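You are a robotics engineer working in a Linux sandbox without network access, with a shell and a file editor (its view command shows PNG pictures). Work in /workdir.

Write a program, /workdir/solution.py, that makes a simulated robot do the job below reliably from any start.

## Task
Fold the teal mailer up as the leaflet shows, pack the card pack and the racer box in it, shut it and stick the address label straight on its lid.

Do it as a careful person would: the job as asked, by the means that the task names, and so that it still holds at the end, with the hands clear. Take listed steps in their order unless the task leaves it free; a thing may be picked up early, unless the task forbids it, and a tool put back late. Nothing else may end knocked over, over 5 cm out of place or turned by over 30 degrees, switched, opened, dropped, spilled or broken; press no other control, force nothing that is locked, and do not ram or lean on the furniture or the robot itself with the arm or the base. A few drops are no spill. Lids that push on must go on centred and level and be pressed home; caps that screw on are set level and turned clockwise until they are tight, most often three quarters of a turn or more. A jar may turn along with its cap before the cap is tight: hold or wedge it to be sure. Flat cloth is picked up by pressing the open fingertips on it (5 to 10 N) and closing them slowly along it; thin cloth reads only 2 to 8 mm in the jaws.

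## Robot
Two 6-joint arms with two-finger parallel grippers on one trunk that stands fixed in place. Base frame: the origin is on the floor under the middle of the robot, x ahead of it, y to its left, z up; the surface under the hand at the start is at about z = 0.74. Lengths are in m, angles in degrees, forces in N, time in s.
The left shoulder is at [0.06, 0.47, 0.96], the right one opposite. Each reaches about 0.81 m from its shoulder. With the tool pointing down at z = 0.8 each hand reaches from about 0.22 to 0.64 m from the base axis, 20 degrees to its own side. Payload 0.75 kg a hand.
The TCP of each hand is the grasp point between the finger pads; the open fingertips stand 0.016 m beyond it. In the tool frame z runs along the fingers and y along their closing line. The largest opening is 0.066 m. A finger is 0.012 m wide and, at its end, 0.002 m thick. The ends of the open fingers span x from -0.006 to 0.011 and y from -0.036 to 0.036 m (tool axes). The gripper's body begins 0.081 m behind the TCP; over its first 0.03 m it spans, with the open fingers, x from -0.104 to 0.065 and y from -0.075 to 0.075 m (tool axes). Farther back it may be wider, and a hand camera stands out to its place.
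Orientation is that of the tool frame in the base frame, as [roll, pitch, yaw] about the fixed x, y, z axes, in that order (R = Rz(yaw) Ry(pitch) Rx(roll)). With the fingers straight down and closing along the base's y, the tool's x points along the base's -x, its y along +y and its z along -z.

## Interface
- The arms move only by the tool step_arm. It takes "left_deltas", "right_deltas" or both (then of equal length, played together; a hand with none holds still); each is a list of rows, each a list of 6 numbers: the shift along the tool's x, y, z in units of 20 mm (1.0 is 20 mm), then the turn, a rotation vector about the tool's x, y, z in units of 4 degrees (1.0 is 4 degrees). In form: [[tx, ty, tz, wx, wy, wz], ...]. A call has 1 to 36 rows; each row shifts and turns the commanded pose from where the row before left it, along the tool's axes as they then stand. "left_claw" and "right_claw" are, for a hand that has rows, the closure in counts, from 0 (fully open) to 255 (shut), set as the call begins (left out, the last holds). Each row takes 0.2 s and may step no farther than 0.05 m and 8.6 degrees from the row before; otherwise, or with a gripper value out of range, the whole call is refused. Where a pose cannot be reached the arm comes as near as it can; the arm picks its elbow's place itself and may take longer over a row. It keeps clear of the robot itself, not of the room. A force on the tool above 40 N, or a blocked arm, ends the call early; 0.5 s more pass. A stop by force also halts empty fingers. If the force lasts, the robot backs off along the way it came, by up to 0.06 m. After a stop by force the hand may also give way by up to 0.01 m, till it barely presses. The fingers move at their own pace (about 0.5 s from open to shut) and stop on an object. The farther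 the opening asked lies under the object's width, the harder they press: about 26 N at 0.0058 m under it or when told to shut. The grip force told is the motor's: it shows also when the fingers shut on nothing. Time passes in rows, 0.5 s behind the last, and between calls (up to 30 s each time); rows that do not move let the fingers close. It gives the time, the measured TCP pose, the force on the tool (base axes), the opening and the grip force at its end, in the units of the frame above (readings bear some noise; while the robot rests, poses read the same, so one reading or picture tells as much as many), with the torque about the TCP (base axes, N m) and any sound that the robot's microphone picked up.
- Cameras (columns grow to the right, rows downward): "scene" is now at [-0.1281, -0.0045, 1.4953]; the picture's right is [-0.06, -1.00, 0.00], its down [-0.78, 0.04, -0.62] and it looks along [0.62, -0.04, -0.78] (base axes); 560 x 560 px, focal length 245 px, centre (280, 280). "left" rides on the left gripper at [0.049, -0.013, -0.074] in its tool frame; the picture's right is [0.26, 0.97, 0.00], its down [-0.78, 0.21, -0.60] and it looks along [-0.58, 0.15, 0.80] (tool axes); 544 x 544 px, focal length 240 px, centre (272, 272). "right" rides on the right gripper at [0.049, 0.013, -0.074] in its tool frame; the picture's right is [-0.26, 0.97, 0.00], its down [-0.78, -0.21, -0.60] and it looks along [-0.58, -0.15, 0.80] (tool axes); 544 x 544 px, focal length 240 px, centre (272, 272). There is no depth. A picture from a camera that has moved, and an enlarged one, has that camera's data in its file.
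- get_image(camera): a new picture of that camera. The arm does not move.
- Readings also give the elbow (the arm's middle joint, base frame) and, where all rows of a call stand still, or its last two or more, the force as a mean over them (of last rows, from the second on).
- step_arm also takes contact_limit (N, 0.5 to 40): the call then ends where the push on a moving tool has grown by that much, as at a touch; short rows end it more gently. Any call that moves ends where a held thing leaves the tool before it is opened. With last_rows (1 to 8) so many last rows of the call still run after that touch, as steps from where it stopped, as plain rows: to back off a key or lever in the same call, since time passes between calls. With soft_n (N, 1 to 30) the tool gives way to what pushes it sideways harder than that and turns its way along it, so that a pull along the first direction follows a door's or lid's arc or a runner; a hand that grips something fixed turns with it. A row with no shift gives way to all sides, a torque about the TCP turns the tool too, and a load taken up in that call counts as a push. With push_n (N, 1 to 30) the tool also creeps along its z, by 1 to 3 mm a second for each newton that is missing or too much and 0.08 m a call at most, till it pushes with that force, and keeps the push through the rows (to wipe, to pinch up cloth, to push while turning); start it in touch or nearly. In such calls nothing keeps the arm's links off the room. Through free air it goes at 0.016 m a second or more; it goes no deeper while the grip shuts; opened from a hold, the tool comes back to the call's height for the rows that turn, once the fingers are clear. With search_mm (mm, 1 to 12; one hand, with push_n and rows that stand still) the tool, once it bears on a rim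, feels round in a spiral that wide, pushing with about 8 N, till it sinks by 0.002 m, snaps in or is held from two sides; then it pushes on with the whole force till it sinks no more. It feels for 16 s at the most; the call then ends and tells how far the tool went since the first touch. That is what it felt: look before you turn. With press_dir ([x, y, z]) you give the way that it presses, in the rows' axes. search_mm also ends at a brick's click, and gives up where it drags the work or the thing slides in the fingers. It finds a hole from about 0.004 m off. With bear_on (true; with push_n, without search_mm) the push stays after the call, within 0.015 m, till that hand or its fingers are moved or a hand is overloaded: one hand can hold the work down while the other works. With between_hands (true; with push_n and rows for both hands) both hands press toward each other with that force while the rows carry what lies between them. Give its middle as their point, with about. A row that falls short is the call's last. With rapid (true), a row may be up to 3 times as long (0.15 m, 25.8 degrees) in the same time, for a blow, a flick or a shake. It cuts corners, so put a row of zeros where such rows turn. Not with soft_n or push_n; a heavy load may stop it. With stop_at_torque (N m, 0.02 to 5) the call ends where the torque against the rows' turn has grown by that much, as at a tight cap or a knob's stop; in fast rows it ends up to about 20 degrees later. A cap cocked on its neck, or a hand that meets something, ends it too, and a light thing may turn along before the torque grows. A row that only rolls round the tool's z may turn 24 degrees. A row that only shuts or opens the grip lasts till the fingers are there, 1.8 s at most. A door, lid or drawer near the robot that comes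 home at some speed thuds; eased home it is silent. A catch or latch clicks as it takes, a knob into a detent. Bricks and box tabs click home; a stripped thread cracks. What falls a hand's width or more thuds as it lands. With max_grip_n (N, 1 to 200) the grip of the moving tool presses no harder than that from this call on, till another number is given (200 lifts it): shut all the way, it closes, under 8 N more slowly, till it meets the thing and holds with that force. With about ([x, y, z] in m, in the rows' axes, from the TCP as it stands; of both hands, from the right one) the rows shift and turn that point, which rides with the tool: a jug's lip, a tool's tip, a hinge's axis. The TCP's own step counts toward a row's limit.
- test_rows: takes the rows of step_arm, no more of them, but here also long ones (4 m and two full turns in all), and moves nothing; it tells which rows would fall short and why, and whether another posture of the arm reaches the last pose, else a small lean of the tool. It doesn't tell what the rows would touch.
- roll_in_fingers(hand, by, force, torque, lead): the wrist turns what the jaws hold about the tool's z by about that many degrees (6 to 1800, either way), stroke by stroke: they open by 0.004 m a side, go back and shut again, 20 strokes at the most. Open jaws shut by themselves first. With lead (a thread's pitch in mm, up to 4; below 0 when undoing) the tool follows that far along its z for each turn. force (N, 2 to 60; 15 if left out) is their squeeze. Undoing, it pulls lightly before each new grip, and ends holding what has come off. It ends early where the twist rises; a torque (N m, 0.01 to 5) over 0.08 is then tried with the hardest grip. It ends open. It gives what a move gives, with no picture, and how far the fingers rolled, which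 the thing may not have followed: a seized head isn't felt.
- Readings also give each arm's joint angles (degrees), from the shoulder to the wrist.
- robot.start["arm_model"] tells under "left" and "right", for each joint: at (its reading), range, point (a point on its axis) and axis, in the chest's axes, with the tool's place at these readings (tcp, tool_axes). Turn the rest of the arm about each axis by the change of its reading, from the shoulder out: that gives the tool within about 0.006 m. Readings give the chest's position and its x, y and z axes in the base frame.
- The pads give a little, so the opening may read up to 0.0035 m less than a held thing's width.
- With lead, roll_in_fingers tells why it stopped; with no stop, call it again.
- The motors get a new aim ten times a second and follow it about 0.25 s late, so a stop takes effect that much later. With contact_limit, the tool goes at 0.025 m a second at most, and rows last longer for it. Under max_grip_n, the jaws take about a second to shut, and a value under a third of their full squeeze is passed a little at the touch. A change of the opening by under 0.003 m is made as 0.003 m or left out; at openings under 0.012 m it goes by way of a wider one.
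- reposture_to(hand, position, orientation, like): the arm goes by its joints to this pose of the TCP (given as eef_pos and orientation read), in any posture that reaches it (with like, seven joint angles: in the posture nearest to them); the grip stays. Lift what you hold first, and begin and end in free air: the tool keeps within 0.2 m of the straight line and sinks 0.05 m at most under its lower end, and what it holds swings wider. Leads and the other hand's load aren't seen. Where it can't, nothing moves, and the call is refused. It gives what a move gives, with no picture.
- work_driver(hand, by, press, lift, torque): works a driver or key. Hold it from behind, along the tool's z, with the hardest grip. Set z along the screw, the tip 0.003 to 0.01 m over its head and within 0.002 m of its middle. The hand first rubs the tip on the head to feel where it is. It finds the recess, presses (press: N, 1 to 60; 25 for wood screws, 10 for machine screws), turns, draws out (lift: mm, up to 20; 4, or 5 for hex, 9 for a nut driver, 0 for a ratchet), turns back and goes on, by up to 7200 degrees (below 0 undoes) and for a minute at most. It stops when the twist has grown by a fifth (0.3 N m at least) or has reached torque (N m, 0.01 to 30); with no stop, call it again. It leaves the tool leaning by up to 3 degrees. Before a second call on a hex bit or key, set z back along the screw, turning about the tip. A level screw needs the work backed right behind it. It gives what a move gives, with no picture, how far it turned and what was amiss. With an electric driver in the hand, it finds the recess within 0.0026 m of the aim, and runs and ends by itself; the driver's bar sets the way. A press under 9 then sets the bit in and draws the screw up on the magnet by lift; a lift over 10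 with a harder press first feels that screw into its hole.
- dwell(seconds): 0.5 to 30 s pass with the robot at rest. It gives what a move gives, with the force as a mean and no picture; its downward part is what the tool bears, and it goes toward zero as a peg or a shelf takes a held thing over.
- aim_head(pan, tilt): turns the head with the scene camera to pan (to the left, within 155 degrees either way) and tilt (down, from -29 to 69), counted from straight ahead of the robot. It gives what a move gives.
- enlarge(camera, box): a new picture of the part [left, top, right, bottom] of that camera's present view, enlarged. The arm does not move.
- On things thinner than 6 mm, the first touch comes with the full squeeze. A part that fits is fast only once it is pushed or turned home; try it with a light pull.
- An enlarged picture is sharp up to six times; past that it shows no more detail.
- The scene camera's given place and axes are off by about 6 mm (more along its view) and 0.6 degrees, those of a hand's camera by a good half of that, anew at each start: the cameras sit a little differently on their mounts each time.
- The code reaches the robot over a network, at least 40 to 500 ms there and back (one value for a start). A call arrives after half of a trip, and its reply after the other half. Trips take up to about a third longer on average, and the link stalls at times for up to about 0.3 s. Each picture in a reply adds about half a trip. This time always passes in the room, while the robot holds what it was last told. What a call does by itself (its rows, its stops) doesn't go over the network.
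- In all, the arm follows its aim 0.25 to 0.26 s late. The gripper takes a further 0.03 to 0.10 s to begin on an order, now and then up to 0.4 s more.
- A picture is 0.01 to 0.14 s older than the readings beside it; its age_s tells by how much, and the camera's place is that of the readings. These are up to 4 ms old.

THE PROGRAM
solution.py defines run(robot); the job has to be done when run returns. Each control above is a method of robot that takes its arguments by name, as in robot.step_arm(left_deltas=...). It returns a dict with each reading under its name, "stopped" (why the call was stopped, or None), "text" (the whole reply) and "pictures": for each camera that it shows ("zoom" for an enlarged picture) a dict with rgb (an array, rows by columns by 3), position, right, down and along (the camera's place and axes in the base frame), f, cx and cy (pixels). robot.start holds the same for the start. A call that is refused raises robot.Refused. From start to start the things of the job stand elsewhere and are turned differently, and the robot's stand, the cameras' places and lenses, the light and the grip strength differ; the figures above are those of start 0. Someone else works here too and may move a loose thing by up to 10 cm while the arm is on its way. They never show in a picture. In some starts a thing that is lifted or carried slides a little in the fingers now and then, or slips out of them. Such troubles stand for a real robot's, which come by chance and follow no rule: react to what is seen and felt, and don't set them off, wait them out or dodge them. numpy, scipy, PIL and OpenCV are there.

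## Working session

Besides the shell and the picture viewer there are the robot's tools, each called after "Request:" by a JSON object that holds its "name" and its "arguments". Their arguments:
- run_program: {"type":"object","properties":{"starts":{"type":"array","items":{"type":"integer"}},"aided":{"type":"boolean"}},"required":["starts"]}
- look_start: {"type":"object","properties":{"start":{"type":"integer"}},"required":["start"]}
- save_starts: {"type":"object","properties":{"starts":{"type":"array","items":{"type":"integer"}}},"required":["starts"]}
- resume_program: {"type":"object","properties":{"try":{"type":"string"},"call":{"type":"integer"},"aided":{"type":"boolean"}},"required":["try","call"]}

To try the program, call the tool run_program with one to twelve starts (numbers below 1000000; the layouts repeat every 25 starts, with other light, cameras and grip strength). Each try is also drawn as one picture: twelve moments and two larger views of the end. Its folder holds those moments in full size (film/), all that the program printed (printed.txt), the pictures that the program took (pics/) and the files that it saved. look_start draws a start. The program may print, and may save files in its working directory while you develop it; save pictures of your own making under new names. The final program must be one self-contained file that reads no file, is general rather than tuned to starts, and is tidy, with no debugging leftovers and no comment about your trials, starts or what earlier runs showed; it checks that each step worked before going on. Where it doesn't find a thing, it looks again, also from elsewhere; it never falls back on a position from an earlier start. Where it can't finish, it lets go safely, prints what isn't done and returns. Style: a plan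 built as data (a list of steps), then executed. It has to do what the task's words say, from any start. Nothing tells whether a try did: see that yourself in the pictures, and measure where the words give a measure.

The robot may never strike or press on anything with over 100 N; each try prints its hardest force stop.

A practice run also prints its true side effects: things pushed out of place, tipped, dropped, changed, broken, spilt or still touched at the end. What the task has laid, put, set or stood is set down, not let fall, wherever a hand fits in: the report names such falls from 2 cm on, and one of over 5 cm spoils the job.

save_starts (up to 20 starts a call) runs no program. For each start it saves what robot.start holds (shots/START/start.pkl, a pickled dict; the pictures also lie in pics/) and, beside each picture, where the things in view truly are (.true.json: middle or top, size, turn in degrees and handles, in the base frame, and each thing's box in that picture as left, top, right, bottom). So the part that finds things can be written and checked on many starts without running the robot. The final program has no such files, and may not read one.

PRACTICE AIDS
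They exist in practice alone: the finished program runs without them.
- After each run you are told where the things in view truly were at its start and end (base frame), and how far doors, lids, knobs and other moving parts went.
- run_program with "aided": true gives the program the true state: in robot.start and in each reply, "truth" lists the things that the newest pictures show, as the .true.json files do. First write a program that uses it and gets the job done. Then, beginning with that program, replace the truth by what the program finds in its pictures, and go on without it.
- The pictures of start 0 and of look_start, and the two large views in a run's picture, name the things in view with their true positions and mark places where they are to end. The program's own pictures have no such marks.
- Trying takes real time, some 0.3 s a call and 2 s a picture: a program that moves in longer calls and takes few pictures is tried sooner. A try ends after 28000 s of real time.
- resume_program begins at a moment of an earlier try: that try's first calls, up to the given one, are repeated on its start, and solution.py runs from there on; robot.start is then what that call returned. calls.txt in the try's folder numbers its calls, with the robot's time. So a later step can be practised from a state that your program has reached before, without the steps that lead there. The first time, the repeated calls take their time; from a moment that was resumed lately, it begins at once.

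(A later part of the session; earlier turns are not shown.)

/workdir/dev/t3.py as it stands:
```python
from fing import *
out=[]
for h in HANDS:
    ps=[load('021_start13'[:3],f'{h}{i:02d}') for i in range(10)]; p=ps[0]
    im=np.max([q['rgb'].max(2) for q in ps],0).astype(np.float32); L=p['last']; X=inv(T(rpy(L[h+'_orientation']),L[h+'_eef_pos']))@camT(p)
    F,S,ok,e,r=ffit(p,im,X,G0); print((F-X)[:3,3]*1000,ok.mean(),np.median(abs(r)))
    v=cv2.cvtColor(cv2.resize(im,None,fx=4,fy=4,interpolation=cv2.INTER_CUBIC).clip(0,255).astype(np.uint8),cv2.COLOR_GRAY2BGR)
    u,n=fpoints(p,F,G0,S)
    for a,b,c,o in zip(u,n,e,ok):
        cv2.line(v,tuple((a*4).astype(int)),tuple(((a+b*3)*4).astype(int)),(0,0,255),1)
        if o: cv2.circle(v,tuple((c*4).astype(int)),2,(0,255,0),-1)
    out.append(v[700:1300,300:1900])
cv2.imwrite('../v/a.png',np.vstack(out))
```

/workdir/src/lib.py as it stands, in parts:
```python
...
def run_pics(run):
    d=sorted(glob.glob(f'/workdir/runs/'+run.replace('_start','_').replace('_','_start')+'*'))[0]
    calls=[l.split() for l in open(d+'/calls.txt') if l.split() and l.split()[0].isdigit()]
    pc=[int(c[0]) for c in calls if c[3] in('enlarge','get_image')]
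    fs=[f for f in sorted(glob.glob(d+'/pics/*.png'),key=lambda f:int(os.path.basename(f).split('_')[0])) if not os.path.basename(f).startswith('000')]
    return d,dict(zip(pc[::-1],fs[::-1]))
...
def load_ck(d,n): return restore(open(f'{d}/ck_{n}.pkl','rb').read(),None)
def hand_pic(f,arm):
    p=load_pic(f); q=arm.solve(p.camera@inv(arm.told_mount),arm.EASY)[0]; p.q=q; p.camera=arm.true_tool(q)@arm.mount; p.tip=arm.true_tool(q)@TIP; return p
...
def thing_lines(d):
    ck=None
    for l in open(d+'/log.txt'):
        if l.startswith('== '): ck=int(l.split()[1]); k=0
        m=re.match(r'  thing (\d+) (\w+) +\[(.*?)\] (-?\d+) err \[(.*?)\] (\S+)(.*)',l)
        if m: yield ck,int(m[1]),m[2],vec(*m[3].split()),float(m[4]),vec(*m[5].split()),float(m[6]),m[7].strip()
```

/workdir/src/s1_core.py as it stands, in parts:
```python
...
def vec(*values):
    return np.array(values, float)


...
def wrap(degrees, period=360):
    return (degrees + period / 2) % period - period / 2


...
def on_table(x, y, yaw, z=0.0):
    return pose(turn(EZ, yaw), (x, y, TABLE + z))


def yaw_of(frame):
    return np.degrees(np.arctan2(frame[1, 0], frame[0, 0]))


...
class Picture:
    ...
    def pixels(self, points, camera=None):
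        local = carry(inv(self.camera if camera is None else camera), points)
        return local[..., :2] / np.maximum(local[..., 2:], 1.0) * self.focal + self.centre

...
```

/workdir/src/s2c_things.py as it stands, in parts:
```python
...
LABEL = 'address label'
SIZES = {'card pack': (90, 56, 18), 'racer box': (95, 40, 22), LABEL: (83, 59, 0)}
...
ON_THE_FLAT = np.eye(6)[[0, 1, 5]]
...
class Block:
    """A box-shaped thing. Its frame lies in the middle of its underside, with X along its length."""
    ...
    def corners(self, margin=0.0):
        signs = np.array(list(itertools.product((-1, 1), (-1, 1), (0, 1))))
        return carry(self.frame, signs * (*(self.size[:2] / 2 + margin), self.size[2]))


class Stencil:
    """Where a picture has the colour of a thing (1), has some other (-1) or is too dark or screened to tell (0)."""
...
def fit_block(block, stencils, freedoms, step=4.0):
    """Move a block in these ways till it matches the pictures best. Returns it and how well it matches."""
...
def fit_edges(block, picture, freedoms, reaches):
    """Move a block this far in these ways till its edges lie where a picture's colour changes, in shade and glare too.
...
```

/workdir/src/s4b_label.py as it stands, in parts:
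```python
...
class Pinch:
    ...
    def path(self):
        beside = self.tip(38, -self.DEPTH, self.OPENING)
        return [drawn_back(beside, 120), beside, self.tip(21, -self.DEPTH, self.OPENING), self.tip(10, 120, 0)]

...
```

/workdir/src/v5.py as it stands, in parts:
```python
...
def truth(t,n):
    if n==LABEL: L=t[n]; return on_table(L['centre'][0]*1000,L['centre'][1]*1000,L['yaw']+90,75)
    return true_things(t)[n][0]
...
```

```bash
cd /workdir/src; ls; wc -l s*.py; cat s4b_label.py
```

```text
d0_dev.py
dp.py
dry.py
ed.py
l1.py
l2.py
l3.py
l4.py
l5.py
lg.sh
lib.py
mk.py
mont.py
mp.py
o1.py
o10.py
o11.py
o12.py
o13.py
o14.py
o15.py
o16.py
o17.py
o18.py
o2.py
o3.py
o4.py
o5.py
o6.py
o7.py
o8.py
o9.py
old
p1.py
p2.py
pv.py
q.py
s1_core.py
s2_model.py
s2b_track.py
s2c_things.py
s3_cal.py
s4_job.py
s4b_label.py
s5_plan.py
steps.sh
t1.py
t2.py
t3.py
t4.py
t5.py
t6.py
v0.py
v1.py
v2.py
v3.py
v4.py
v5.py
vl.py
wing.sh
x1.py
x10.py
x11.py
x12.py
x13.py
x14.py
x15.py
x2.py
x3.py
x4.py
x5.py
x6.py
x7.py
x8.py
x9.py
xb.py
xr.py
   491 s1_core.py
   201 s2_model.py
   128 s2b_track.py
   200 s2c_things.py
    95 s3_cal.py
   765 s4_job.py
   183 s4b_label.py
   173 s5_plan.py
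  2236 total


# ---------------------------------------------------------------- the label

LID_TOP = 67.5
FINGERS = np.array([(x * (5.5 + 0.325 * z), y * (25 + 0.39 * z), -z) for x in (-1, 1) for y in (-1, 1) for z in range(0, 71, 5)])


class Pinch:
    """The way to take the label's free end from its left (1) or its right (-1). The hand slopes down at it."""

    DEPTH, OPENING = 16.0, 45.0

    def __init__(self, label, side):
        self.label, self.side = label, side
        self.axes = turn(EX, 55 * side) @ turn(EY, 15) @ np.column_stack([side * EX, EZ, -side * EY])

    def tip(self, out, level, width):
        """Pose of the hand with its lower finger this far out from the label's middle line, at this level.

        The deeper the finger, the wider it is beside the feeder's bar, and the farther it keeps from that.
        """
        spot = carry(self.label.frame, (-32 + 0.22 * min(level, 0), self.side * out, level))
        return finger(self.label.frame[:3, :3] @ self.axes, spot, -EZ, width)

    def path(self):
        beside = self.tip(38, -self.DEPTH, self.OPENING)
        return [drawn_back(beside, 120), beside, self.tip(21, -self.DEPTH, self.OPENING), self.tip(10, 120, 0)]

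    def clearance(self):
        """How near the fingers come to the robot's base plate."""
        return min((carry(tip, FINGERS)[:, ::2] - STAND).max(1).min() for tip in self.path())

    def grasp(self):
        """Pose of the hand, coming from the right, in the frame of the label once that has sprung flat between the fingers."""
        up = self.axes[:, 1] * np.sign(self.axes[2, 1])
        flat = turn(np.cross(up, EZ), np.degrees(np.arccos(up[2]))) @ self.axes
        return pose(turn(EZ, 90 + 90 * self.side)) @ pose(flat, (-32, 14 * self.side, 0))


def pinches(label):
    return sorted((Pinch(label, side) for side in (-1, 1)), key=lambda pinch: -min(pinch.clearance(), 10))


def see_label(job):
    rough = job.elsewhere(lambda: find_label(job.rig.picture('scene')))
    stencil = Stencil(job.rig.close_up(rough.middle, 190), LABEL, on_dark=True)
    job.label = fit_block(rough, [stencil], ON_THE_FLAT)[0]
    job.seen_thing(LABEL, job.label)  # dev


def label_is_free(job, attempts):
    """Whether the fingers fit between the feeder and the robot, or the feeder has been turned as far as it may be."""
    turned = abs(yaw_of(job.label.frame) - job.feeder_yaw)
    return pinches(job.label)[0].clearance() > job.finger_room or turned > 14 or attempts > 2


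def turn_feeder(job):
    """Nudge the feeder's far end aslant, which swings one side of the label away from the robot."""
    see_label(job)
    rig, frame = job.rig, job.label.frame
    side = 1 if job.feeder_yaw < -10 else -1
    push = 7 * frame[:3, :3] @ unit((0.6, -side, 0))

    def at(x, out):
        return frame @ pose(attitude(0, 28 * side, 180), (x, side * out, -25))

    rig.travel({'right': drawn_back(at(78, 72), 90)}, {'right': 0})
    rig.move({'right': at(78, 70)}, stride=15, free=True)
    rig.move({'right': [at(78, 60), at(93, 45)]}, stride=3, force={'right': push}, rest=2)
    rig.insist('right', push, 20)
    rig.move({'right': at(88, 66)}, stride=6)
    job.leave('right', back=90)
    see_label(job)


def take_label(job):
    """Hook one finger under the end that stands out from the feeder, close the fingers and peel the label off."""
    rig = job.rig
    see_label(job)
    pinch = next((way for way in pinches(job.label) if rig.enter('right', way.path()) and rig.allows('right', way.path())), None)
    if pinch is None:
        job.finger_room = pinches(job.label)[0].clearance() + 4
        raise Setback('the label is out of reach')
    note('pinch', pinch.side, rig.arm['right'].flipped, [round(p.clearance()) for p in pinches(job.label)])  # dev
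    rig.move({'right': drawn_back(pinch.path()[1], 35)}, width={'right': pinch.OPENING}, free=True)
    rig.settle('right')
    pinch.label, seen = fit_edges(job.label, rig.picture('right'), ON_THE_FLAT, vec(8, 8, 4))
    job.seen_thing(LABEL, pinch.label, seen, gap(pinch.label.frame, job.label.frame))  # dev
    if seen < 0.55:
        raise Moved('the label has been moved')
    rig.move({'right': pinch.path()[1:3]}, stride=6, free=True)
    job.snap('right')  # dev
    rig.move({'right': pinch.tip(18, 2, pinch.OPENING)}, stride=5)
    for width in pinch.OPENING * vec(0.6, 0.3, 0):
        rig.move({'right': pinch.tip(18, 3, width)}, width={'right': width}, rest=2)
    job.snap('right')  # dev
    rig.move({'right': pinch.tip(10, 55, 0)}, stride=4)
    rig.move({'right': pinch.tip(10, 120, 0)}, stride=10)
    job.snap('right')  # dev
    job.pinch, job.grasp = pinch, pinch.grasp()
    job.park('right')


def measure_grasp(job):
    """See how the label lies between the fingers. Returns whether that is much as it was thought to."""
    guess = Block(job.rig.arm['right'].tip @ inv(job.grasp), SIZES[LABEL])
    stencil = Stencil(job.rig.close_up(guess.middle, 190), LABEL)
    seen = fit_block(guess, [stencil], np.eye(6)[[0, 1, 3, 5]])[0]
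    seen, match = fit_block(seen, [stencil], np.eye(6)[[0, 1, 3, 4, 5]])
    offset = inv(guess.frame) @ seen.frame
    job.seen_thing(LABEL, seen, match, offset[:3, 3], np.degrees(rotvec_of(offset)))  # dev
    if match < 0.4 or max(gap(guess.frame, seen.frame)) > 40:
        job.grasp = None
        raise Setback('the label is not in the fingers')
    _, pitch, yaw = np.degrees(rotvec_of(offset))
    job.grasp = inv(nudge(vec(*offset[:2, 3], 0, 0, np.clip(pitch, -8, 8), yaw))) @ job.grasp
    return norm(offset[:2, 3]) < 3 and abs(yaw) < 1


def lay_label(job):
    """Set the label's left edge on the lid, lower the rest, pin it with the other hand and let go.

    The finger that is drawn out twists the label a little, so it is laid that much the other way.
    """
    rig, home = job.rig, job.mailer.frame @ pose(turn(EZ, 2.5 * job.pinch.side), (0, 0, LID_TOP))

    def tilted(angle, y=0.0, z=0.0):
        return home @ shift(0, y, z) @ about(29.5 * EY, EX, -angle) @ job.grasp

    if not rig.enter('right', [tilted(35, z=120), tilted(20, y=-15, z=70), tilted(35), tilted(30, y=-35, z=-14)]):
        raise Setback('the lid is out of reach')
    for _ in range(4):
        rig.move({'right': tilted(20, y=-15, z=70)}, free=True)
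        rig.settle('right')
        if measure_grasp(job):
            break
    job.check()
    rig.move({'right': tilted(35, z=10)}, free=True)
    rig.settle('right')
    low = tilted(30, y=-3.5, z=-14)
    rig.move({'right': [tilted(35), low]}, stride=3)
    job.snap('right')  # dev
    job.grasp = None
    thumb = pose(job.axes(0, 27, 90), carry(home, (0, 19, 1)))
    rig.travel({'left': drawn_back(thumb, 70)}, {'left': 50})
    job.press('left', thumb, 7, 50)
    opened = finger(low[:3, :3], low[:3, 3], -EZ, 14)
    rig.move({'right': opened}, width={'right': 14}, rest=3)
    rig.move({'right': shift(*-30 * home[:3, 1]) @ opened}, stride=4)
    job.leave('right', 'left', back=60)


def return_label(job):
    """Leave a label that cannot be used on top of its feeder."""
    job.grasp, pinch = None, Pinch(Block(job.label.frame @ shift(40), job.label.size), job.pinch.side)
    if job.rig.enter('right', [pinch.tip(10, 120, 0), pinch.tip(18, 5, 0)]):
        job.rig.move({'right': [pinch.tip(-10, 50, 0), pinch.tip(18, 5, 0)]}, stride=8)
        job.rig.move({'right': [pinch.tip(18, 5, 20), pinch.tip(50, 5, 20)]}, width={'right': 20}, stride=4)


def label_on_lid(job):
    """The label's pose in the mailer's frame, or None if it is not on the lid."""
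    guess = Block(job.mailer.frame @ shift(1, 0, LID_TOP), SIZES[LABEL])
    seen, match = fit_block(guess, [Stencil(job.rig.close_up(guess.middle, 230), LABEL)], ON_THE_FLAT)
    job.seen_thing(LABEL, seen, match)  # dev
    return inv(job.mailer.frame) @ seen.frame if match > 0.6 and gap(seen.frame, guess.frame)[0] < 35 else None


def press_label(job):
    """Dab the whole label down with the fingertips."""
    label = label_on_lid(job)
    if label is None:
        raise Setback('the label is not seen on the lid')
    frame = job.mailer.frame @ label
    dabs = [(pose(frame[:3, :3] @ attitude(0, 14, 90), carry(frame, (0, y, 0))), width)
            for width, ys in ((22, (22, 8, -8, -22)), (OPEN, (-22, -8, 8, 22))) for y in ys]
    job.approach('left', dabs[0][0], 60, dabs[0][1])
    for tip, width in dabs:
        job.press('left', tip, 4, width)
        job.rig.move({'left': raised(tip, 6)}, stride=6)
    job.leave('left', back=60)
    job.finished.add('label')
```

```bash
cd /workdir/src; cat s2c_things.py
```

```text
# ---------------------------------------------------------------- the goods and the label

LABEL = 'address label'
SIZES = {'card pack': (90, 56, 18), 'racer box': (95, 40, 22), LABEL: (83, 59, 0)}
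HUES = {'card pack': (6, 31), 'racer box': (42, 64)}
FEEDER_TOP, BOARD = 75.0, 9.0
STAND = (178.0, 833.0)              # how far forwards and how far up the robot's own base plate reaches
ON_THE_FLAT = np.eye(6)[[0, 1, 5]]


def outline_of(points):
    """The convex outline of points, seen from above."""
    return cv2.convexHull(np.float32(points[:, :2]))[:, 0]


class Block:
    """A box-shaped thing. Its frame lies in the middle of its underside, with X along its length."""

    def __init__(self, frame, size):
        self.frame, self.size = frame, vec(*size)

    @property
    def middle(self):
        return carry(self.frame, (0, 0, self.size[2] / 2))

    def corners(self, margin=0.0):
        signs = np.array(list(itertools.product((-1, 1), (-1, 1), (0, 1))))
        return carry(self.frame, signs * (*(self.size[:2] / 2 + margin), self.size[2]))


class Stencil:
    """Where a picture has the colour of a thing (1), has some other (-1) or is too dark or screened to tell (0)."""

    def __init__(self, picture, name, screen=None, on_dark=False):
        self.picture = picture
        hue, strength, value = picture.hsv
        if name == LABEL:
            own = (strength < 0.3) & (value > 0.8 * np.percentile(value[strength < 0.3], 99.5))
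        else:
            own = (HUES[name][0] < hue) & (hue < HUES[name][1]) & (strength > 0.66) & (value > 0.5 * picture.dim)
        eye, rays = picture.camera[:3, 3], picture.rays(np.argwhere(own[::4, ::4] | True)[:, ::-1] * 4.0 + 2)
        hidden = eye[0] + rays[:, 0] * (STAND[1] - eye[2]) / np.minimum(rays[:, 2], -0.05) < STAND[0] + 5
        if screen is not None:
            hidden |= eye[2] + rays[:, 2] * np.minimum(screen.depth(eye, rays), 1e4) > TABLE + 26
        hidden = cv2.resize(hidden.reshape(own[::4, ::4].shape).astype(np.uint8), own.shape[::-1])
        other = ((value > picture.dim) | (picture.tint > 0.25) | on_dark) & (hidden == 0)
        closed = cv2.morphologyEx(own.astype(np.uint8), cv2.MORPH_CLOSE, np.ones((3, 3)))
        contours = cv2.findContours(closed, cv2.RETR_EXTERNAL, cv2.CHAIN_APPROX_SIMPLE)[0]
        self.patches = [cv2.convexHull(contour)[:, 0] for contour in contours if cv2.contourArea(contour) > 20]
        for patch in self.patches if name != LABEL else []:
            cv2.fillConvexPoly(closed, patch, 1)
        own = binary_fill_holes(closed)
        self.all, self.own = (np.pad(np.cumsum(layer, 1), ((0, 0), (1, 0))) for layer in (np.where(own, 1.0, -1.0 * other), 1.0 * own))

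    def within(self, sums, points):
        """The total of a layer, given by its running sums, over the patch of the picture that these points span."""
        hull = cv2.convexHull(self.picture.pixels(points).astype(np.float32))[:, 0]
        sides = np.roll(hull, -1, 0) - hull
        x, y = np.moveaxis(hull + sides * np.linspace(0.0125, 0.9875, 40)[:, None, None], 2, 0)
        return map_coordinates(sums, [y - 0.5, np.clip(x, 0, len(sums))], order=1).mean(0) @ sides[:, 1]

    def match(self, block):
        """The better the colour fills the block's outline, and its top above all, and the less it spills, the higher."""
        corners = block.corners()
        if carry(inv(self.picture.camera), corners)[:, 2].min() < 15:
            return 0.0
        spill = self.within(self.own, block.corners(4)) - self.within(self.own, corners)
        return (self.within(self.all, corners) + self.within(self.all, corners[1::2])) / 2 - spill

    def area(self, block):
        corners = np.clip(self.picture.pixels(block.corners()), 0, len(self.all))
        return cv2.contourArea(cv2.convexHull(corners.astype(np.float32)))

    def guesses(self, size, level):
        """Blocks of this size, lying at this level, that would explain one patch each."""
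        eye = self.picture.camera[:3, 3]
        for patch in self.patches:
            rays = self.picture.rays(patch + 0.5)
            spots = eye + rays * (TABLE + level + 0.7 * size[2] - eye[2]) / np.minimum(rays[:, 2:], -0.05)
            (x, y), sides, angle = cv2.minAreaRect(spots[:, :2].astype(np.float32))
            if 0.45 < max(sides) / size[0] < 1.6 and 0.4 < min(sides) / (size[1] + size[2] / 2) < 1.7 and 150 < x < 750:
                for yaw in (angle, angle + 90):
                    yield Block(on_table(x, y, wrap(yaw, 180), level), size)

    def red_share(self, block):
        hue, strength, _ = self.picture.hsv
        mask = np.zeros(hue.shape, np.uint8)
        cv2.fillConvexPoly(mask, cv2.convexHull(self.picture.pixels(block.corners()).astype(np.int32)), 1)
        return (mask * (np.abs(wrap(hue)) < 20) * (strength > 0.6)).sum() / (mask.sum() + 1)


def fit_block(block, stencils, freedoms, step=4.0):
    """Move a block in these ways till it matches the pictures best. Returns it and how well it matches."""
    def varied(x):
        return Block(block.frame @ nudge(x @ freedoms), block.size)

    area = 1 + sum(stencil.area(block) for stencil in stencils)
    x = np.zeros(len(freedoms))
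    for size in (step, step / 4):
        result = minimize(lambda x: -sum(stencil.match(varied(x)) for stencil in stencils) / area, x, method='Nelder-Mead',
                          options={'initial_simplex': x + np.vstack([0 * x, size * np.eye(len(x))]), 'xatol': 0.1, 'fatol': 1})
        x = result.x
    return varied(x), -result.fun * area / (1 + sum(stencil.area(varied(x)) for stencil in stencils))


def fit_edges(block, picture, freedoms, reaches):
    """Move a block this far in these ways till its edges lie where a picture's colour changes, in shade and glare too.

    Returns the block and how much of its outline is seen.
    """
    layers = np.log(cv2.GaussianBlur(picture.rgb, (0, 0), 1.2) + 12).transpose(2, 0, 1)

    def varied(x):
        return Block(block.frame @ nudge(x @ freedoms), block.size)

    def contrast(x):
        pixels = picture.pixels(varied(x).corners())
        rims = (pixels[[1, 3, 7, 5]], cv2.convexHull(np.float32(pixels))[:, 0])
        starts, sides = np.vstack(rims), np.vstack([np.roll(rim, -1, 0) - rim for rim in rims])
        lengths = norm(sides, axis=1)
        points = starts + sides * np.linspace(0.04, 0.96, 16)[:, None, None]
        line = points + sides[:, ::-1] * (1, -1) / lengths[:, None] * vec(-4.5, -1.5, 1.5, 4.5)[:, None, None, None]
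        steps = np.diff([picture.sample(layer, line) for layer in layers], axis=1)
        change = np.nan_to_num(norm(steps[:, 1], axis=0) - norm(steps[:, 0] + steps[:, 2], axis=0) / 2).clip(0)
        return np.average((change / (change + 0.08)).mean(0), weights=lengths ** 0.5)

    def cost(x):
        return 0.02 * norm(x / reaches) - contrast(x)

    grid = itertools.product(*(np.arange(-reach, reach + 0.1, 2) for reach in reaches))
    results = [minimize(cost, x, method='Nelder-Mead', options={'initial_simplex': x + np.eye(4)[:, 1:], 'xatol': 0.1})
               for x in sorted(map(np.array, grid), key=cost)[:4]]
    best = min(results, key=lambda result: result.fun).x
    return varied(best), contrast(best)


def find_goods(name, pictures, mailer):
    """Search two or more pictures for one of the goods, which may lie flat or on its side."""
    length, width, height = SIZES[name]
    stencils = [Stencil(picture, name, mailer) for picture in pictures]
    best, most = None, 0.25
    for shape, level in ((SIZES[name], BOARD), ((length, height, width), 0)):
        for guess in [guess for stencil in stencils for guess in stencil.guesses(shape, level)]:
            block, match = fit_block(guess, stencils, np.eye(6)[[0, 1, 2, 5]])
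            match *= 1 if level else 0.7
            match *= 1 if name != 'racer box' or stencils[0].red_share(block) > 0.04 else 0.3 if level else 0.5
            if match > most and -8 < block.frame[2, 3] - TABLE < 75:
                best, most = block, match
    if best is None:
        raise Setback(f'the {name} is not in view')
    level = CARD if mailer.holds(best.middle) else BOARD if best.frame[2, 3] > TABLE + 4 else 0
    if abs(best.frame[2, 3] - TABLE - level) < 7:
        best = fit_block(Block(at_level(best.frame, level), best.size), stencils, ON_THE_FLAT, 2)[0]
    best.score = most  # dev
    return best


def feeder_corners(label):
    return carry(label.frame, [(-17.5, 59, 0), (-17.5, -59, 0), (101, -59, 0), (101, 59, 0)])


def find_label(picture):
    """Search a picture for the white label on the dark top of its feeder. Its X points away from its free end."""
    cell, size = 3.0, 81
    x, y = np.meshgrid(np.arange(30, 690, cell), np.arange(-800, 300, cell), indexing='ij')
    spots = picture.pixels(np.stack([x, y, np.full_like(x, TABLE + FEEDER_TOP)], -1))
    light = np.nan_to_num(Picture.sample(picture.rgb.min(2), spots), nan=picture.dim) / picture.dim
    light = cv2.morphologyEx(np.minimum(light, 2.5).astype(np.float32), cv2.MORPH_CLOSE, np.ones((3, 3)))
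    light[np.nan_to_num(Picture.sample(picture.hsv[1], spots)) > 0.55] = 1
    best, most = None, 0.7
    for yaw in range(-90, 91, 6):
        label, shape = Block(on_table(0, 0, yaw), SIZES[LABEL]), np.zeros((size, size), np.float32)
        for corners, sign in ((feeder_corners(label), -1), (label.corners(), 1)):
            cv2.fillConvexPoly(shape, cv2.convexHull(np.round(corners[:, 1::-1] / cell + size // 2).astype(np.int32)), sign)
        shape /= np.where(shape > 0, (shape > 0).sum(), (shape < 0).sum())
        score = cv2.matchTemplate(light, shape, cv2.TM_CCORR)
        i, j = np.unravel_index(score.argmax(), score.shape)
        if score[i, j] > most:
            best, most = Block(on_table(x[i + size // 2, 0], y[0, j + size // 2], yaw, FEEDER_TOP), SIZES[LABEL]), score[i, j]
    if best is None:
        raise Setback('the label is not in view')
    best.score = most  # dev
    return best


def find_board(picture):
    """The outline on the table of the tan board that the goods lie on."""
    cell = 4.0
    x, y = np.meshgrid(np.arange(150, 750, cell), np.arange(-100, 800, cell), indexing='ij')
    hue, strength, _ = picture.hsv
    tan = ((22 < hue) & (hue < 48) & (0.3 < strength) & (strength < 0.62)).astype(np.float32)
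    tan = Picture.sample(tan, picture.pixels(np.stack([x, y, np.full_like(x, TABLE + BOARD)], -1)), 0) > 0.5
    tan = cv2.morphologyEx(tan.astype(np.uint8), cv2.MORPH_OPEN, np.ones((3, 3)))
    patches, sizes = cv2.connectedComponentsWithStats(cv2.morphologyEx(tan, cv2.MORPH_CLOSE, np.ones((5, 5))))[1:3]
    board = (patches > 0) & (sizes[patches, cv2.CC_STAT_AREA] * cell ** 2 > 4000)
    if not board.any():
        raise Setback('the board is not in view')
    return outline_of(np.column_stack([x[board], y[board]]))
```

```bash
cd /workdir/src; python3 mp.py 3 400 088_20:83 088_20:107 088_8:111; cat t3.py; cat mp.py; cat lib.py
```

```text
from lib import *
import sys
for d in sorted(glob.glob('/workdir/runs/08[2-5]*')):
    if not os.path.exists(d+'/log.txt'): continue
    L=list(thing_lines(d)); name=os.path.basename(d)
    try: _,P=run_pics(name)
    except Exception as e: continue
    for ck,call,what,pos,yaw,err,eyaw,more in L:
        if what!='addre' or abs(pos[2]-815)>0.5 or not os.path.exists(f'{d}/ck_{ck}.pkl'): continue
        f=P.get(call) or P.get(call-1); job=load_ck(d,ck); truth=Block(on_table(*(pos-err)[:2],yaw-eyaw,75),SIZES[LABEL])
        kind=f.split('_')[-1][:-4]
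        def e(b): return f"{(b.frame-truth.frame)[:2,3].round(1)} {wrap(yaw_of(b.frame)-yaw_of(truth.frame)):.1f}"
        if kind=='zoom':
            if call<100: continue
            p=load_pic(f); p.camera=p.camera@job.rig.head
            g=Block(on_table(*pos[:2]+2,yaw+2,75),SIZES[LABEL]); b,m=fit_block(g,[Stencil(p,LABEL,on_dark=True)],ON_THE_FLAT); b2,m2=fit_edges(b,p,ON_THE_FLAT,vec(6,6,4)); last=b
            print(name[:3],name[-2:],call,'head old',err[:2],eyaw,'new',e(b),round(m,2),'edges',e(b2),round(m2,2))
        else:
            p=hand_pic(f,job.rig.arm['right']); b2,m2=fit_edges(last,p,ON_THE_FLAT,vec(8,8,4))
            bad=[fit_edges(Block(last.frame@shift(*s),last.size),p,ON_THE_FLAT,vec(8,8,4))[1] for s in ((25,0),(0,25),(-20,-20))]
            print(name[:3],name[-2:],call,'   hand old',err[:2],eyaw,'edges',e(b2),round(m2,2),np.round(bad,2))
import sys; from lib import *
# mp.py cols size run:call[:x,y,r] ...
cols,size=int(sys.argv[1]),int(sys.argv[2]); ims=[]
for a in sys.argv[3:]:
    r,c,*crop=a.split(':'); d,m=run_pics(r if '_' in r else r); n=min(m,key=lambda k:abs(k-int(c))); im=cv2.imread(m[n])
    if crop: h=len(im); x,y,q=[int(float(v)*h) for v in crop[0].split(',')]; im=im[max(0,y-q):y+q,max(0,x-q):x+q]
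    im=cv2.resize(im,(size,size),interpolation=cv2.INTER_AREA if size<im.shape[0] else cv2.INTER_CUBIC)
    cv2.putText(im,f"{r.split('start')[-1]} {n} "+os.path.basename(m[n])[:-4].split('_')[1],(3,14),0,0.5,(0,255,255),1); ims.append(im)
while len(ims)%cols: ims.append(np.zeros_like(ims[0]))
cv2.imwrite('/workdir/v/a.png',np.vstack([np.hstack(ims[i:i+cols]) for i in range(0,len(ims),cols)]))
import os,glob; os.environ['OFFLINE']='1'
for f in sorted(glob.glob('/workdir/src/s[0-9]*.py'))+['/workdir/src/d0_dev.py']: exec(compile(open(f).read(),f,'exec'))
def start(s): return pickle.load(open(f'/workdir/shots/{s}/start.pkl','rb'))
import json
def things(s,cam='scene'): return {x['name']:x for x in json.load(open(f'/workdir/shots/{s}/pics/000_{cam}.true.json'))['things']}
def true_mailer(s):
    t=things(s)['teal mailer']; return Mailer(t['centre'][0]*1000,t['centre'][1]*1000,t['yaw']+90)
from scipy.optimize import nnls
def box(x,y,z): return np.array([[a,b,c] for a in x for b in y for c in z],float)
def mailer_parts(m): return {n:carry(f,[[x,y,z] for x,y in p.corners for z in (0,3)]) for f,(n,p) in zip(m.frames(),PANELS.items())}
def hand_parts(G,w,h):
    f=np.vstack([box((-a,a),(i,o),(z,)) for z,a,i,o in ((0,5.5,0,2.5),(-57,24,4,25),(-70,28,5,26),(-97,21,7,26))])+[0,w/2,0]; s=-13 if h=='left' else 13
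    P={'f+':f,'f-':f*[1,-1,1],'rail':box((-22,22),(-75,75),(-97,-122)),'cube':box((22,62),(s-13,s+13),(-88,-112)),'d405':box((-115,-40),(-22,22),(-113,-160)),
       'motor':box((-40,15),(-20,20),(-122,-155)),'wrist':box((-28,28),(-28,28),(-155,-235))}
    return {k:carry(G,v) for k,v in P.items()}
def cdist(a,b):
    ca,cb=a.mean(0),b.mean(0); lo=norm(ca-cb)-norm(a-ca,axis=1).max()-norm(b-cb,axis=1).max()
    if lo>50: return lo
    Mx=np.zeros((5,len(a)+len(b))); Mx[:3]=np.vstack([a-ca,ca-b]).T/1000; Mx[3,:len(a)]=30; Mx[4,len(a):]=30
    return nnls(Mx,[0,0,0,30,30],maxiter=2000)[1]*1000
PLATFORM=box((-300,178),(-700,700),(770,833))
ARM={h:Arm(h,start(13)) for h in HANDS}
def short(n): return ''.join(x[0] for x in n.split()) if ' ' in n else n
def gaps(m,hands,extra={},thr=12,ik=True):
    Pm=mailer_parts(m); H={h:hand_parts(G,w,h) for h,(G,w) in hands.items()}; out={}
    for h,(G,w) in hands.items():
        if ik:
            a=ARM[h]
            try:
                q=a.joints_for(G); mg=np.degrees(np.minimum(q-a.limits[:,0],a.limits[:,1]-q))
                if mg.min()<6: out[f'{h[0]} IK{mg.argmin()}']=mg.min()
                fr=np.eye(4); pt=[]
                for ax,p,an in zip(a.axes,a.points,q-a.zero):
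                    pt.append(carry(fr,p)); fr=fr@about(p,ax,np.degrees(an))
                H[h]['arm']=np.vstack([box(*[(-25,25)]*3)+pt[4],box(*[(-30,30)]*3)+pt[2]])
            except Setback: out[h[0]+' IK']=-1
        for k,v in H[h].items():
            if k[0]!='f': out[f'{h[0]}.{k}-table']=v[:,2].min()-740
            for n,p in {**Pm,'platform':PLATFORM,**extra}.items(): out[f"{h[0]}.{k}-{short(n)}"]=cdist(v,p)
    if len(H)==2:
        for k,v in H['left'].items():
            for n,p in H['right'].items(): out[f'l.{k}-r.{n}']=cdist(v,p)
    return {k:round(v) for k,v in out.items() if v<thr or 'IK' in k}
def draw(m,hands,name='/workdir/v/b.png',extra={},size=420,span=520):
    """three orthographic views"""
    from scipy.spatial import ConvexHull
    parts=[(v,(160,150,20)) for v in mailer_parts(m).values()]+[(v,(0,120,230)) for v in extra.values()]
    for h,(G,w) in hands.items(): parts+=[(v,(60,60,200) if h=='left' else (60,60,60)) for v in hand_parts(G,w,h).values()]
    ims=[]; c=carry(m.frame,(20,0,0))
    for A_ in (np.array([[0,-1,0],[-1,0,0]]),np.array([[0,-1,0],[0,0,-1]]),np.array([[1,0,0],[0,0,-1]])):
        im=np.full((size,size,3),255,np.uint8); o=c+(0,0,span*.35*(A_[1,2]!=0))
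        for v,col in parts:
            p=((v-o)@A_.T*size/span+size/2); cv2.polylines(im,[cv2.convexHull((p*16).astype(np.int32))],True,col,1,cv2.LINE_AA,4)
        ims.append(im)
    im=np.hstack(ims)
    if name: cv2.imwrite(name,im)
    return im
def optimise(f,x0,sig,n=600,seed=0):
    """maximise f by a small evolution strategy"""
    rg=np.random.default_rng(seed); x=np.array(x0,float); sig=np.array(sig,float); best=(f(x),x.copy()); s=sig.copy()
    for g in range(n//20):
        X=x+s*rg.standard_normal((20,len(x))); v=np.array([f(a) for a in X]); i=np.argsort(-v)[:5]
        if v[i[0]]>best[0]: best=(v[i[0]],X[i[0]].copy())
        s=0.7*s+0.3*np.sqrt(((X[i]-x)**2).mean(0)); x=X[i].mean(0)
    return best
class DryRig(Rig):
    """kinematic stand-in that reports reach and clearance"""
    def __init__(s,job,thr=6):
        s.job=job; s.arm={h:Arm(h,start(13)) for h in HANDS}; s.thr=thr; s.heard=''; s.n=0; s.extra={}; s.skip=(); s.frames=[]; s.robot=None
        for h in HANDS: s.anchor(h,park_pose(h))
    def anchor(s,h,tip,flipped=False):
        a=s.arm[h]; a.q=a.joints_for(tip,flipped=flipped); a.goal=tip; a.synced=True
    def settle(s,*a,**k): pass
    def grip(s,h,w,**k): s.arm[h].width=w
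    def move(s,goals,stride=25.0,width=None,force=None,free=False,rest=1,**o):
        goals={h:g if isinstance(g,list) else [g] for h,g in goals.items()}
        ways=s.in_step({h:s.arm[h].goal for h in goals},goals,20,8); out={}
        for h,w in (width or {}).items(): s.arm[h].width=w
        for i in range(1,len(next(iter(ways.values())))):
            for h in ways:
                a=s.arm[h]; q=a.joints_for(ways[h][i],a.q); j=np.degrees(np.abs(q-a.q).max()); a.q=q; a.goal=ways[h][i]
                mg=np.degrees(np.minimum(q-a.limits[:,0],a.limits[:,1]-q))
                if mg.min()<8: out[f'{h[0]}.IK{mg.argmin()}']=min(out.get(f'{h[0]}.IK{mg.argmin()}',99),round(mg.min()))
                if j>25: out[f'{h[0]}.jump']=round(j)
            for k,v in gaps(s.job.mailer,{h:(a.goal,a.width) for h,a in s.arm.items()},s.extra,30,False).items():
                two='-r.' in k
                if (v<s.thr or two and v<25) and not any(k[2]=='f' and k.endswith('-'+x) for x in s.skip): out[k]=min(out.get(k,99),v)
        s.n+=1; s.frames.append((s.job.mailer,{h:(a.goal,a.width) for h,a in s.arm.items()}))
        if out: print(s.n,' '.join(f'{k}={v}' for k,v in out.items()))
def dry(m,thr=6):
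    j=object.__new__(Job); j.mailer=m; j.rig=DryRig(j,thr); j.look=lambda *a,**k:None; j.say=lambda *a,**k:None; return j
def worst(m,hands,skip=(),extra={}):
    g=gaps(m,hands,extra,thr=60)
    g={k:(-50 if v<0 else v*2) if 'IK' in k else v-20*('-r.' in k) for k,v in g.items() if not any(k[2]=='f' and k.endswith('-'+x) for x in skip)}
    k=min(g,key=g.get) if g else None
    return (g[k],k) if g else (60,None)
DryRig.call=lambda *a,**k:None
def judge(states,skip=(),extra={},show=False):
    """worst clearance over successive states, with joint continuity"""
    q={}; out=[]
    for m,H in states:
        g=gaps(m,H,extra,thr=60,ik=False)
        g={k:v-15*('-r.' in k) for k,v in g.items() if not any(k[2]=='f' and k.endswith('-'+x) for x in skip)}
        for h,(G,w) in H.items():
            a=ARM[h]
            try:
                q[h]=a.joints_for(G,q.get(h)); mg=np.degrees(np.minimum(q[h]-a.limits[:,0],a.limits[:,1]-q[h])); g[f'{h[0]}.IK{mg.argmin()}']=round(mg.min()); g[h[0]+'.sing']=round(abs(np.degrees(q[h][4])))
                a.joints_for(shift(12,-12*SIDE[h],0)@G,q[h])
            except Setback: g[h[0]+'.IK']=-40
        k=min(g,key=g.get); out.append((g[k],k))
    if show: print(out)
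    v=np.array([v for v,k in out]); return v.min()+0.02*np.minimum(v,25).sum()
def best(f,x0s,sig,skip,n=240,cost=lambda x:0,extra={}):
    for x0 in x0s:
        b=optimise(lambda x:judge(f(x),skip,extra)-cost(x),x0,sig,n); print(np.round(b[1]),end=' '); judge(f(b[1]),skip,extra,True)
class IKRig(DryRig):
    """reach only: worst joint margin, least wrist bend, worst jump"""
    def move(s,goals,stride=25.0,width=None,force=None,free=False,rest=1,**o):
        goals={h:g if isinstance(g,list) else [g] for h,g in goals.items()}
        ways=s.in_step({h:s.arm[h].goal for h in goals},goals,40,12)
        for h in ways:
            a=s.arm[h]
            for t in ways[h][1:]:
                q=a.joints_for(t,a.q); a.q=q; a.goal=t
                mg=np.degrees(np.minimum(q-a.limits[:,0],a.limits[:,1]-q))
                if mg.min()<s.mg[0]: s.mg=(mg.min(),h[0]+str(mg.argmin()))
                if t[2,3]<TABLE+150: s.sing=min(s.sing,abs(np.degrees(q[4])))
def reach(f,m):
    j=dry(m); j.rig.__class__=IKRig; j.rig.mg=(99,''); j.rig.sing=99
    try: f(j)
    except Setback as e: return 'X'+str(e)[4]+str(e).split('reach')[-1].replace(' ','').replace('.',' ')
    return f'{j.rig.mg[0]:.0f}{j.rig.mg[1]}/{j.rig.sing:.0f}'
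def layout(s):
    t=things(s); l=t['address label']; y=l['yaw']; c=vec(*l['centre'][:2])*1000+42*vec(cos(y+90),sin(y+90))
    F=carry(on_table(*c,y),box((-60,60),(-59,59),(0,77)))
    a,b=(vec(*t[k]['centre'][:2])*1000 for k in ('card pack','racer box')); yb=t['card pack']['yaw']-3
    B=carry(on_table(*(a+b)/2,yb),box((-65,65),(-135,135),(0,9)))
    I=[carry(on_table(*a,t['card pack']['yaw']),box((-28,28),(-45,45),(9,27))),carry(on_table(*b,t['racer box']['yaw']),box((-47,47),(-20,20),(9,31)))]
    return F,B,I
TRAY={'back wall':89,'front wall':90}|{f'{h} {p}':90 for h in HANDS for p in ('front ear','back ear','outer wall','wall top','inner wall')}
def qs(h,G,near=None):
    try: return np.degrees(ARM[h].joints_for(G,near)).round().astype(int)
    except Setback: return 'X'
def run_pics(run):
    d=sorted(glob.glob(f'/workdir/runs/'+run.replace('_start','_').replace('_','_start')+'*'))[0]
    calls=[l.split() for l in open(d+'/calls.txt') if l.split() and l.split()[0].isdigit()]
    pc=[int(c[0]) for c in calls if c[3] in('enlarge','get_image')]
    fs=[f for f in sorted(glob.glob(d+'/pics/*.png'),key=lambda f:int(os.path.basename(f).split('_')[0])) if not os.path.basename(f).startswith('000')]
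    return d,dict(zip(pc[::-1],fs[::-1]))
def load_pic(f,camera=None):
    j=json.load(open(f[:-4]+'.json')); j['rgb']=cv2.imread(f)[:,:,::-1]; p=Picture(j)
    if camera is not None: p.camera=camera
    return p
def load_ck(d,n): return restore(open(f'{d}/ck_{n}.pkl','rb').read(),None)
def hand_pic(f,arm):
    p=load_pic(f); q=arm.solve(p.camera@inv(arm.told_mount),arm.EASY)[0]; p.q=q; p.camera=arm.true_tool(q)@arm.mount; p.tip=arm.true_tool(q)@TIP; return p
import re
def thing_lines(d):
    ck=None
    for l in open(d+'/log.txt'):
        if l.startswith('== '): ck=int(l.split()[1]); k=0
        m=re.match(r'  thing (\d+) (\w+) +\[(.*?)\] (-?\d+) err \[(.*?)\] (\S+)(.*)',l)
        if m: yield ck,int(m[1]),m[2],vec(*m[3].split()),float(m[4]),vec(*m[5].split()),float(m[6]),m[7].strip()
```

View /workdir/v/a.png

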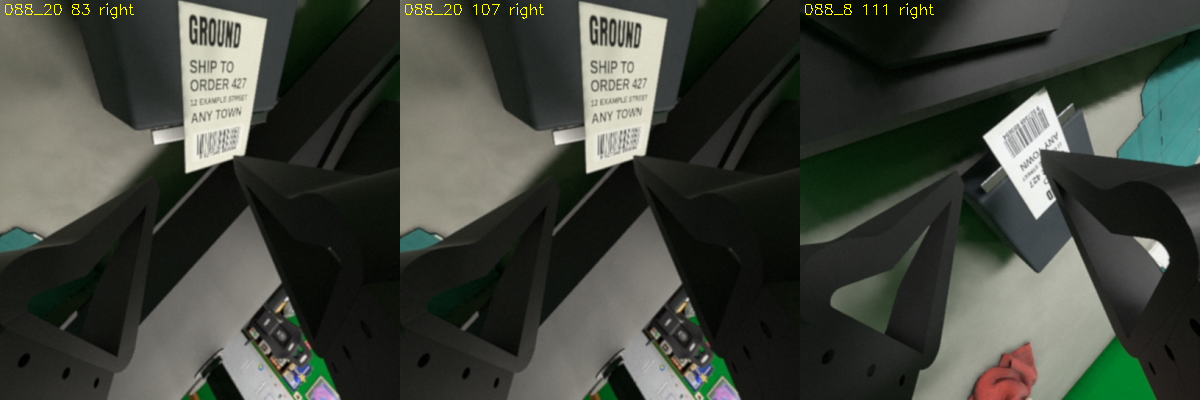

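```bash
cd /workdir/src; grep -n "thing\|^== " ../runs/088*start20/log.txt | head -20; cat > t7.py <<'E'
from lib import *
import sys
ims=[]
for d in sorted(glob.glob('/workdir/runs/08[78]*')):
    if not os.path.exists(d+'/log.txt'): continue
    L=list(thing_lines(d)); name=os.path.basename(d)
    _,P=run_pics(name); n=0
    for ck,call,what,pos,yaw,err,eyaw,more in L:
        if what!='addre' or abs(pos[2]-815)>0.5 or not os.path.exists(f'{d}/ck_{ck}.pkl'): continue
        f=P.get(call) or P.get(call-1); job=load_ck(d,ck); truth=Block(on_table(*(pos-err)[:2],yaw-eyaw,75),SIZES[LABEL])
        kind=f.split('_')[-1][:-4]
        if kind=='zoom': last=Block(on_table(*pos[:2],yaw,75),SIZES[LABEL]); continue
        n+=1
        if n>1: continue
        p=hand_pic(f,job.rig.arm['right']); b2,m2=fit_edges(last,p,ON_THE_FLAT,vec(8,8,4))
        b3,m3=fit_block(last,[Stencil(p,LABEL)],ON_THE_FLAT)
        def e(b): return f"{(b.frame-truth.frame)[:2,3].round(1)} {wrap(yaw_of(b.frame)-yaw_of(truth.frame)):.1f}"
        print(name,call,e(last),'edges',e(b2),round(m2,2),'block',e(b3),round(m3,2))
        im=cv2.imread(f)
        for b,c in ((truth,(0,255,0)),(b2,(0,0,255)),(b3,(255,128,0))):
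            cv2.polylines(im,[(p.pixels(b.corners()[[1,3,7,5]])*16).astype(np.int32)],True,c,1,cv2.LINE_AA,4)
        ims.append(im[:330,120:450])
cv2.imwrite('/workdir/v/a.png',np.hstack(ims))
E
python3 t7.py
```

```text
1:== 0 t0 r0 find the flat mailer #0.0
2:== 8 t10 r11 measure the left arm #0.0
4:== 32 t68 r62 measure the right arm #0.0
6:== 56 t122 r111 find the board and the feeder #0.0
7:  thing 58 addre [ 254. -313.  815.] -34 err [-1.5 -0.9  0. ] 0.7
12:== 62 t122 r120 take the label off its feeder #0.0
13:  thing 64 addre [ 254. -313.  815.] -34 err [-1.4 -1.   0. ] 0.6
16:  thing 71 addre [ 252. -315.  815.] -33 err [-3.2 -3.6  0. ] 1.4 0.51 [3.16 0.79]
18:== 75 t147 r141 take the label off its feeder #0.25
19:  thing 77 addre [ 254. -313.  815.] -34 err [-1.5 -1.   0. ] 0.6
22:  thing 83 addre [ 253. -315.  815.] -33 err [-3.2 -3.1  0. ] 1.3 0.49 [2.76 0.62]
24:== 87 t167 r161 take the label off its feeder #0.5
25:  thing 89 addre [ 254. -313.  815.] -34 err [-1.5 -0.9  0. ] 0.6
28:  thing 96 addre [ 253. -315.  815.] -34 err [-2.9 -2.7  0. ] 0.7 0.49 [2.25 0.08]
30:== 100 t189 r181 take the label off its feeder #0.75
31:  thing 102 addre [ 254. -313.  815.] -34 err [-1.4 -1.   0. ] 0.6
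34:  thing 107 addre [ 251. -310.  815.] -34 err [-4.3  1.9  0. ] 0.9 0.51 [4.11 0.32]
087_start14 70 [-2.2 -0.1] -0.3 edges [-4.8  0.5] 0.5 0.75 block [-5.2  1. ] 1.5 0.77
087_start15 69 [-1.6  0.4] -0.1 edges [-3.1  2.2] 0.3 0.67 block [-2.5  2.3] 0.6 0.77
087_start20 69 [-1.2 -1.5] 0.4 edges [-2.5  1.2] 0.3 0.59 block [-2.  -0.9] 0.3 0.93
087_start33 119 [ 4.9 -1. ] 1.1 edges [4.5 0.5] 1.2 0.78 block [ 4.6 -0.2] 0.3 0.77
087_start5 69 [-3.1  0.2] -0.8 edges [-3.6  1.5] -0.6 0.83 block [-3.6  1.1] -1.1 0.88
088_start20 71 [-1.2 -1.6] 0.4 edges [-0.4 -0.1] 0.7 0.62 block [-0.6  0.3] -0.3 0.98
088_start33 108 [ 4.8 -0.6] 0.1 edges [4.2 0.8] 1.4 0.73 block [4.6 0.7] 0.8 0.72
088_start5 69 [-2.6  0.3] -0.8 edges [-4.1  1.2] -0.8 0.91 block [-3.5  0.6] -0.6 0.95
088_start8 111 [-2.8  0.4] 0.6 edges [-3.8  1.6] 1.1 0.64 block [-3.7  1.7] 1.3 0.74
```

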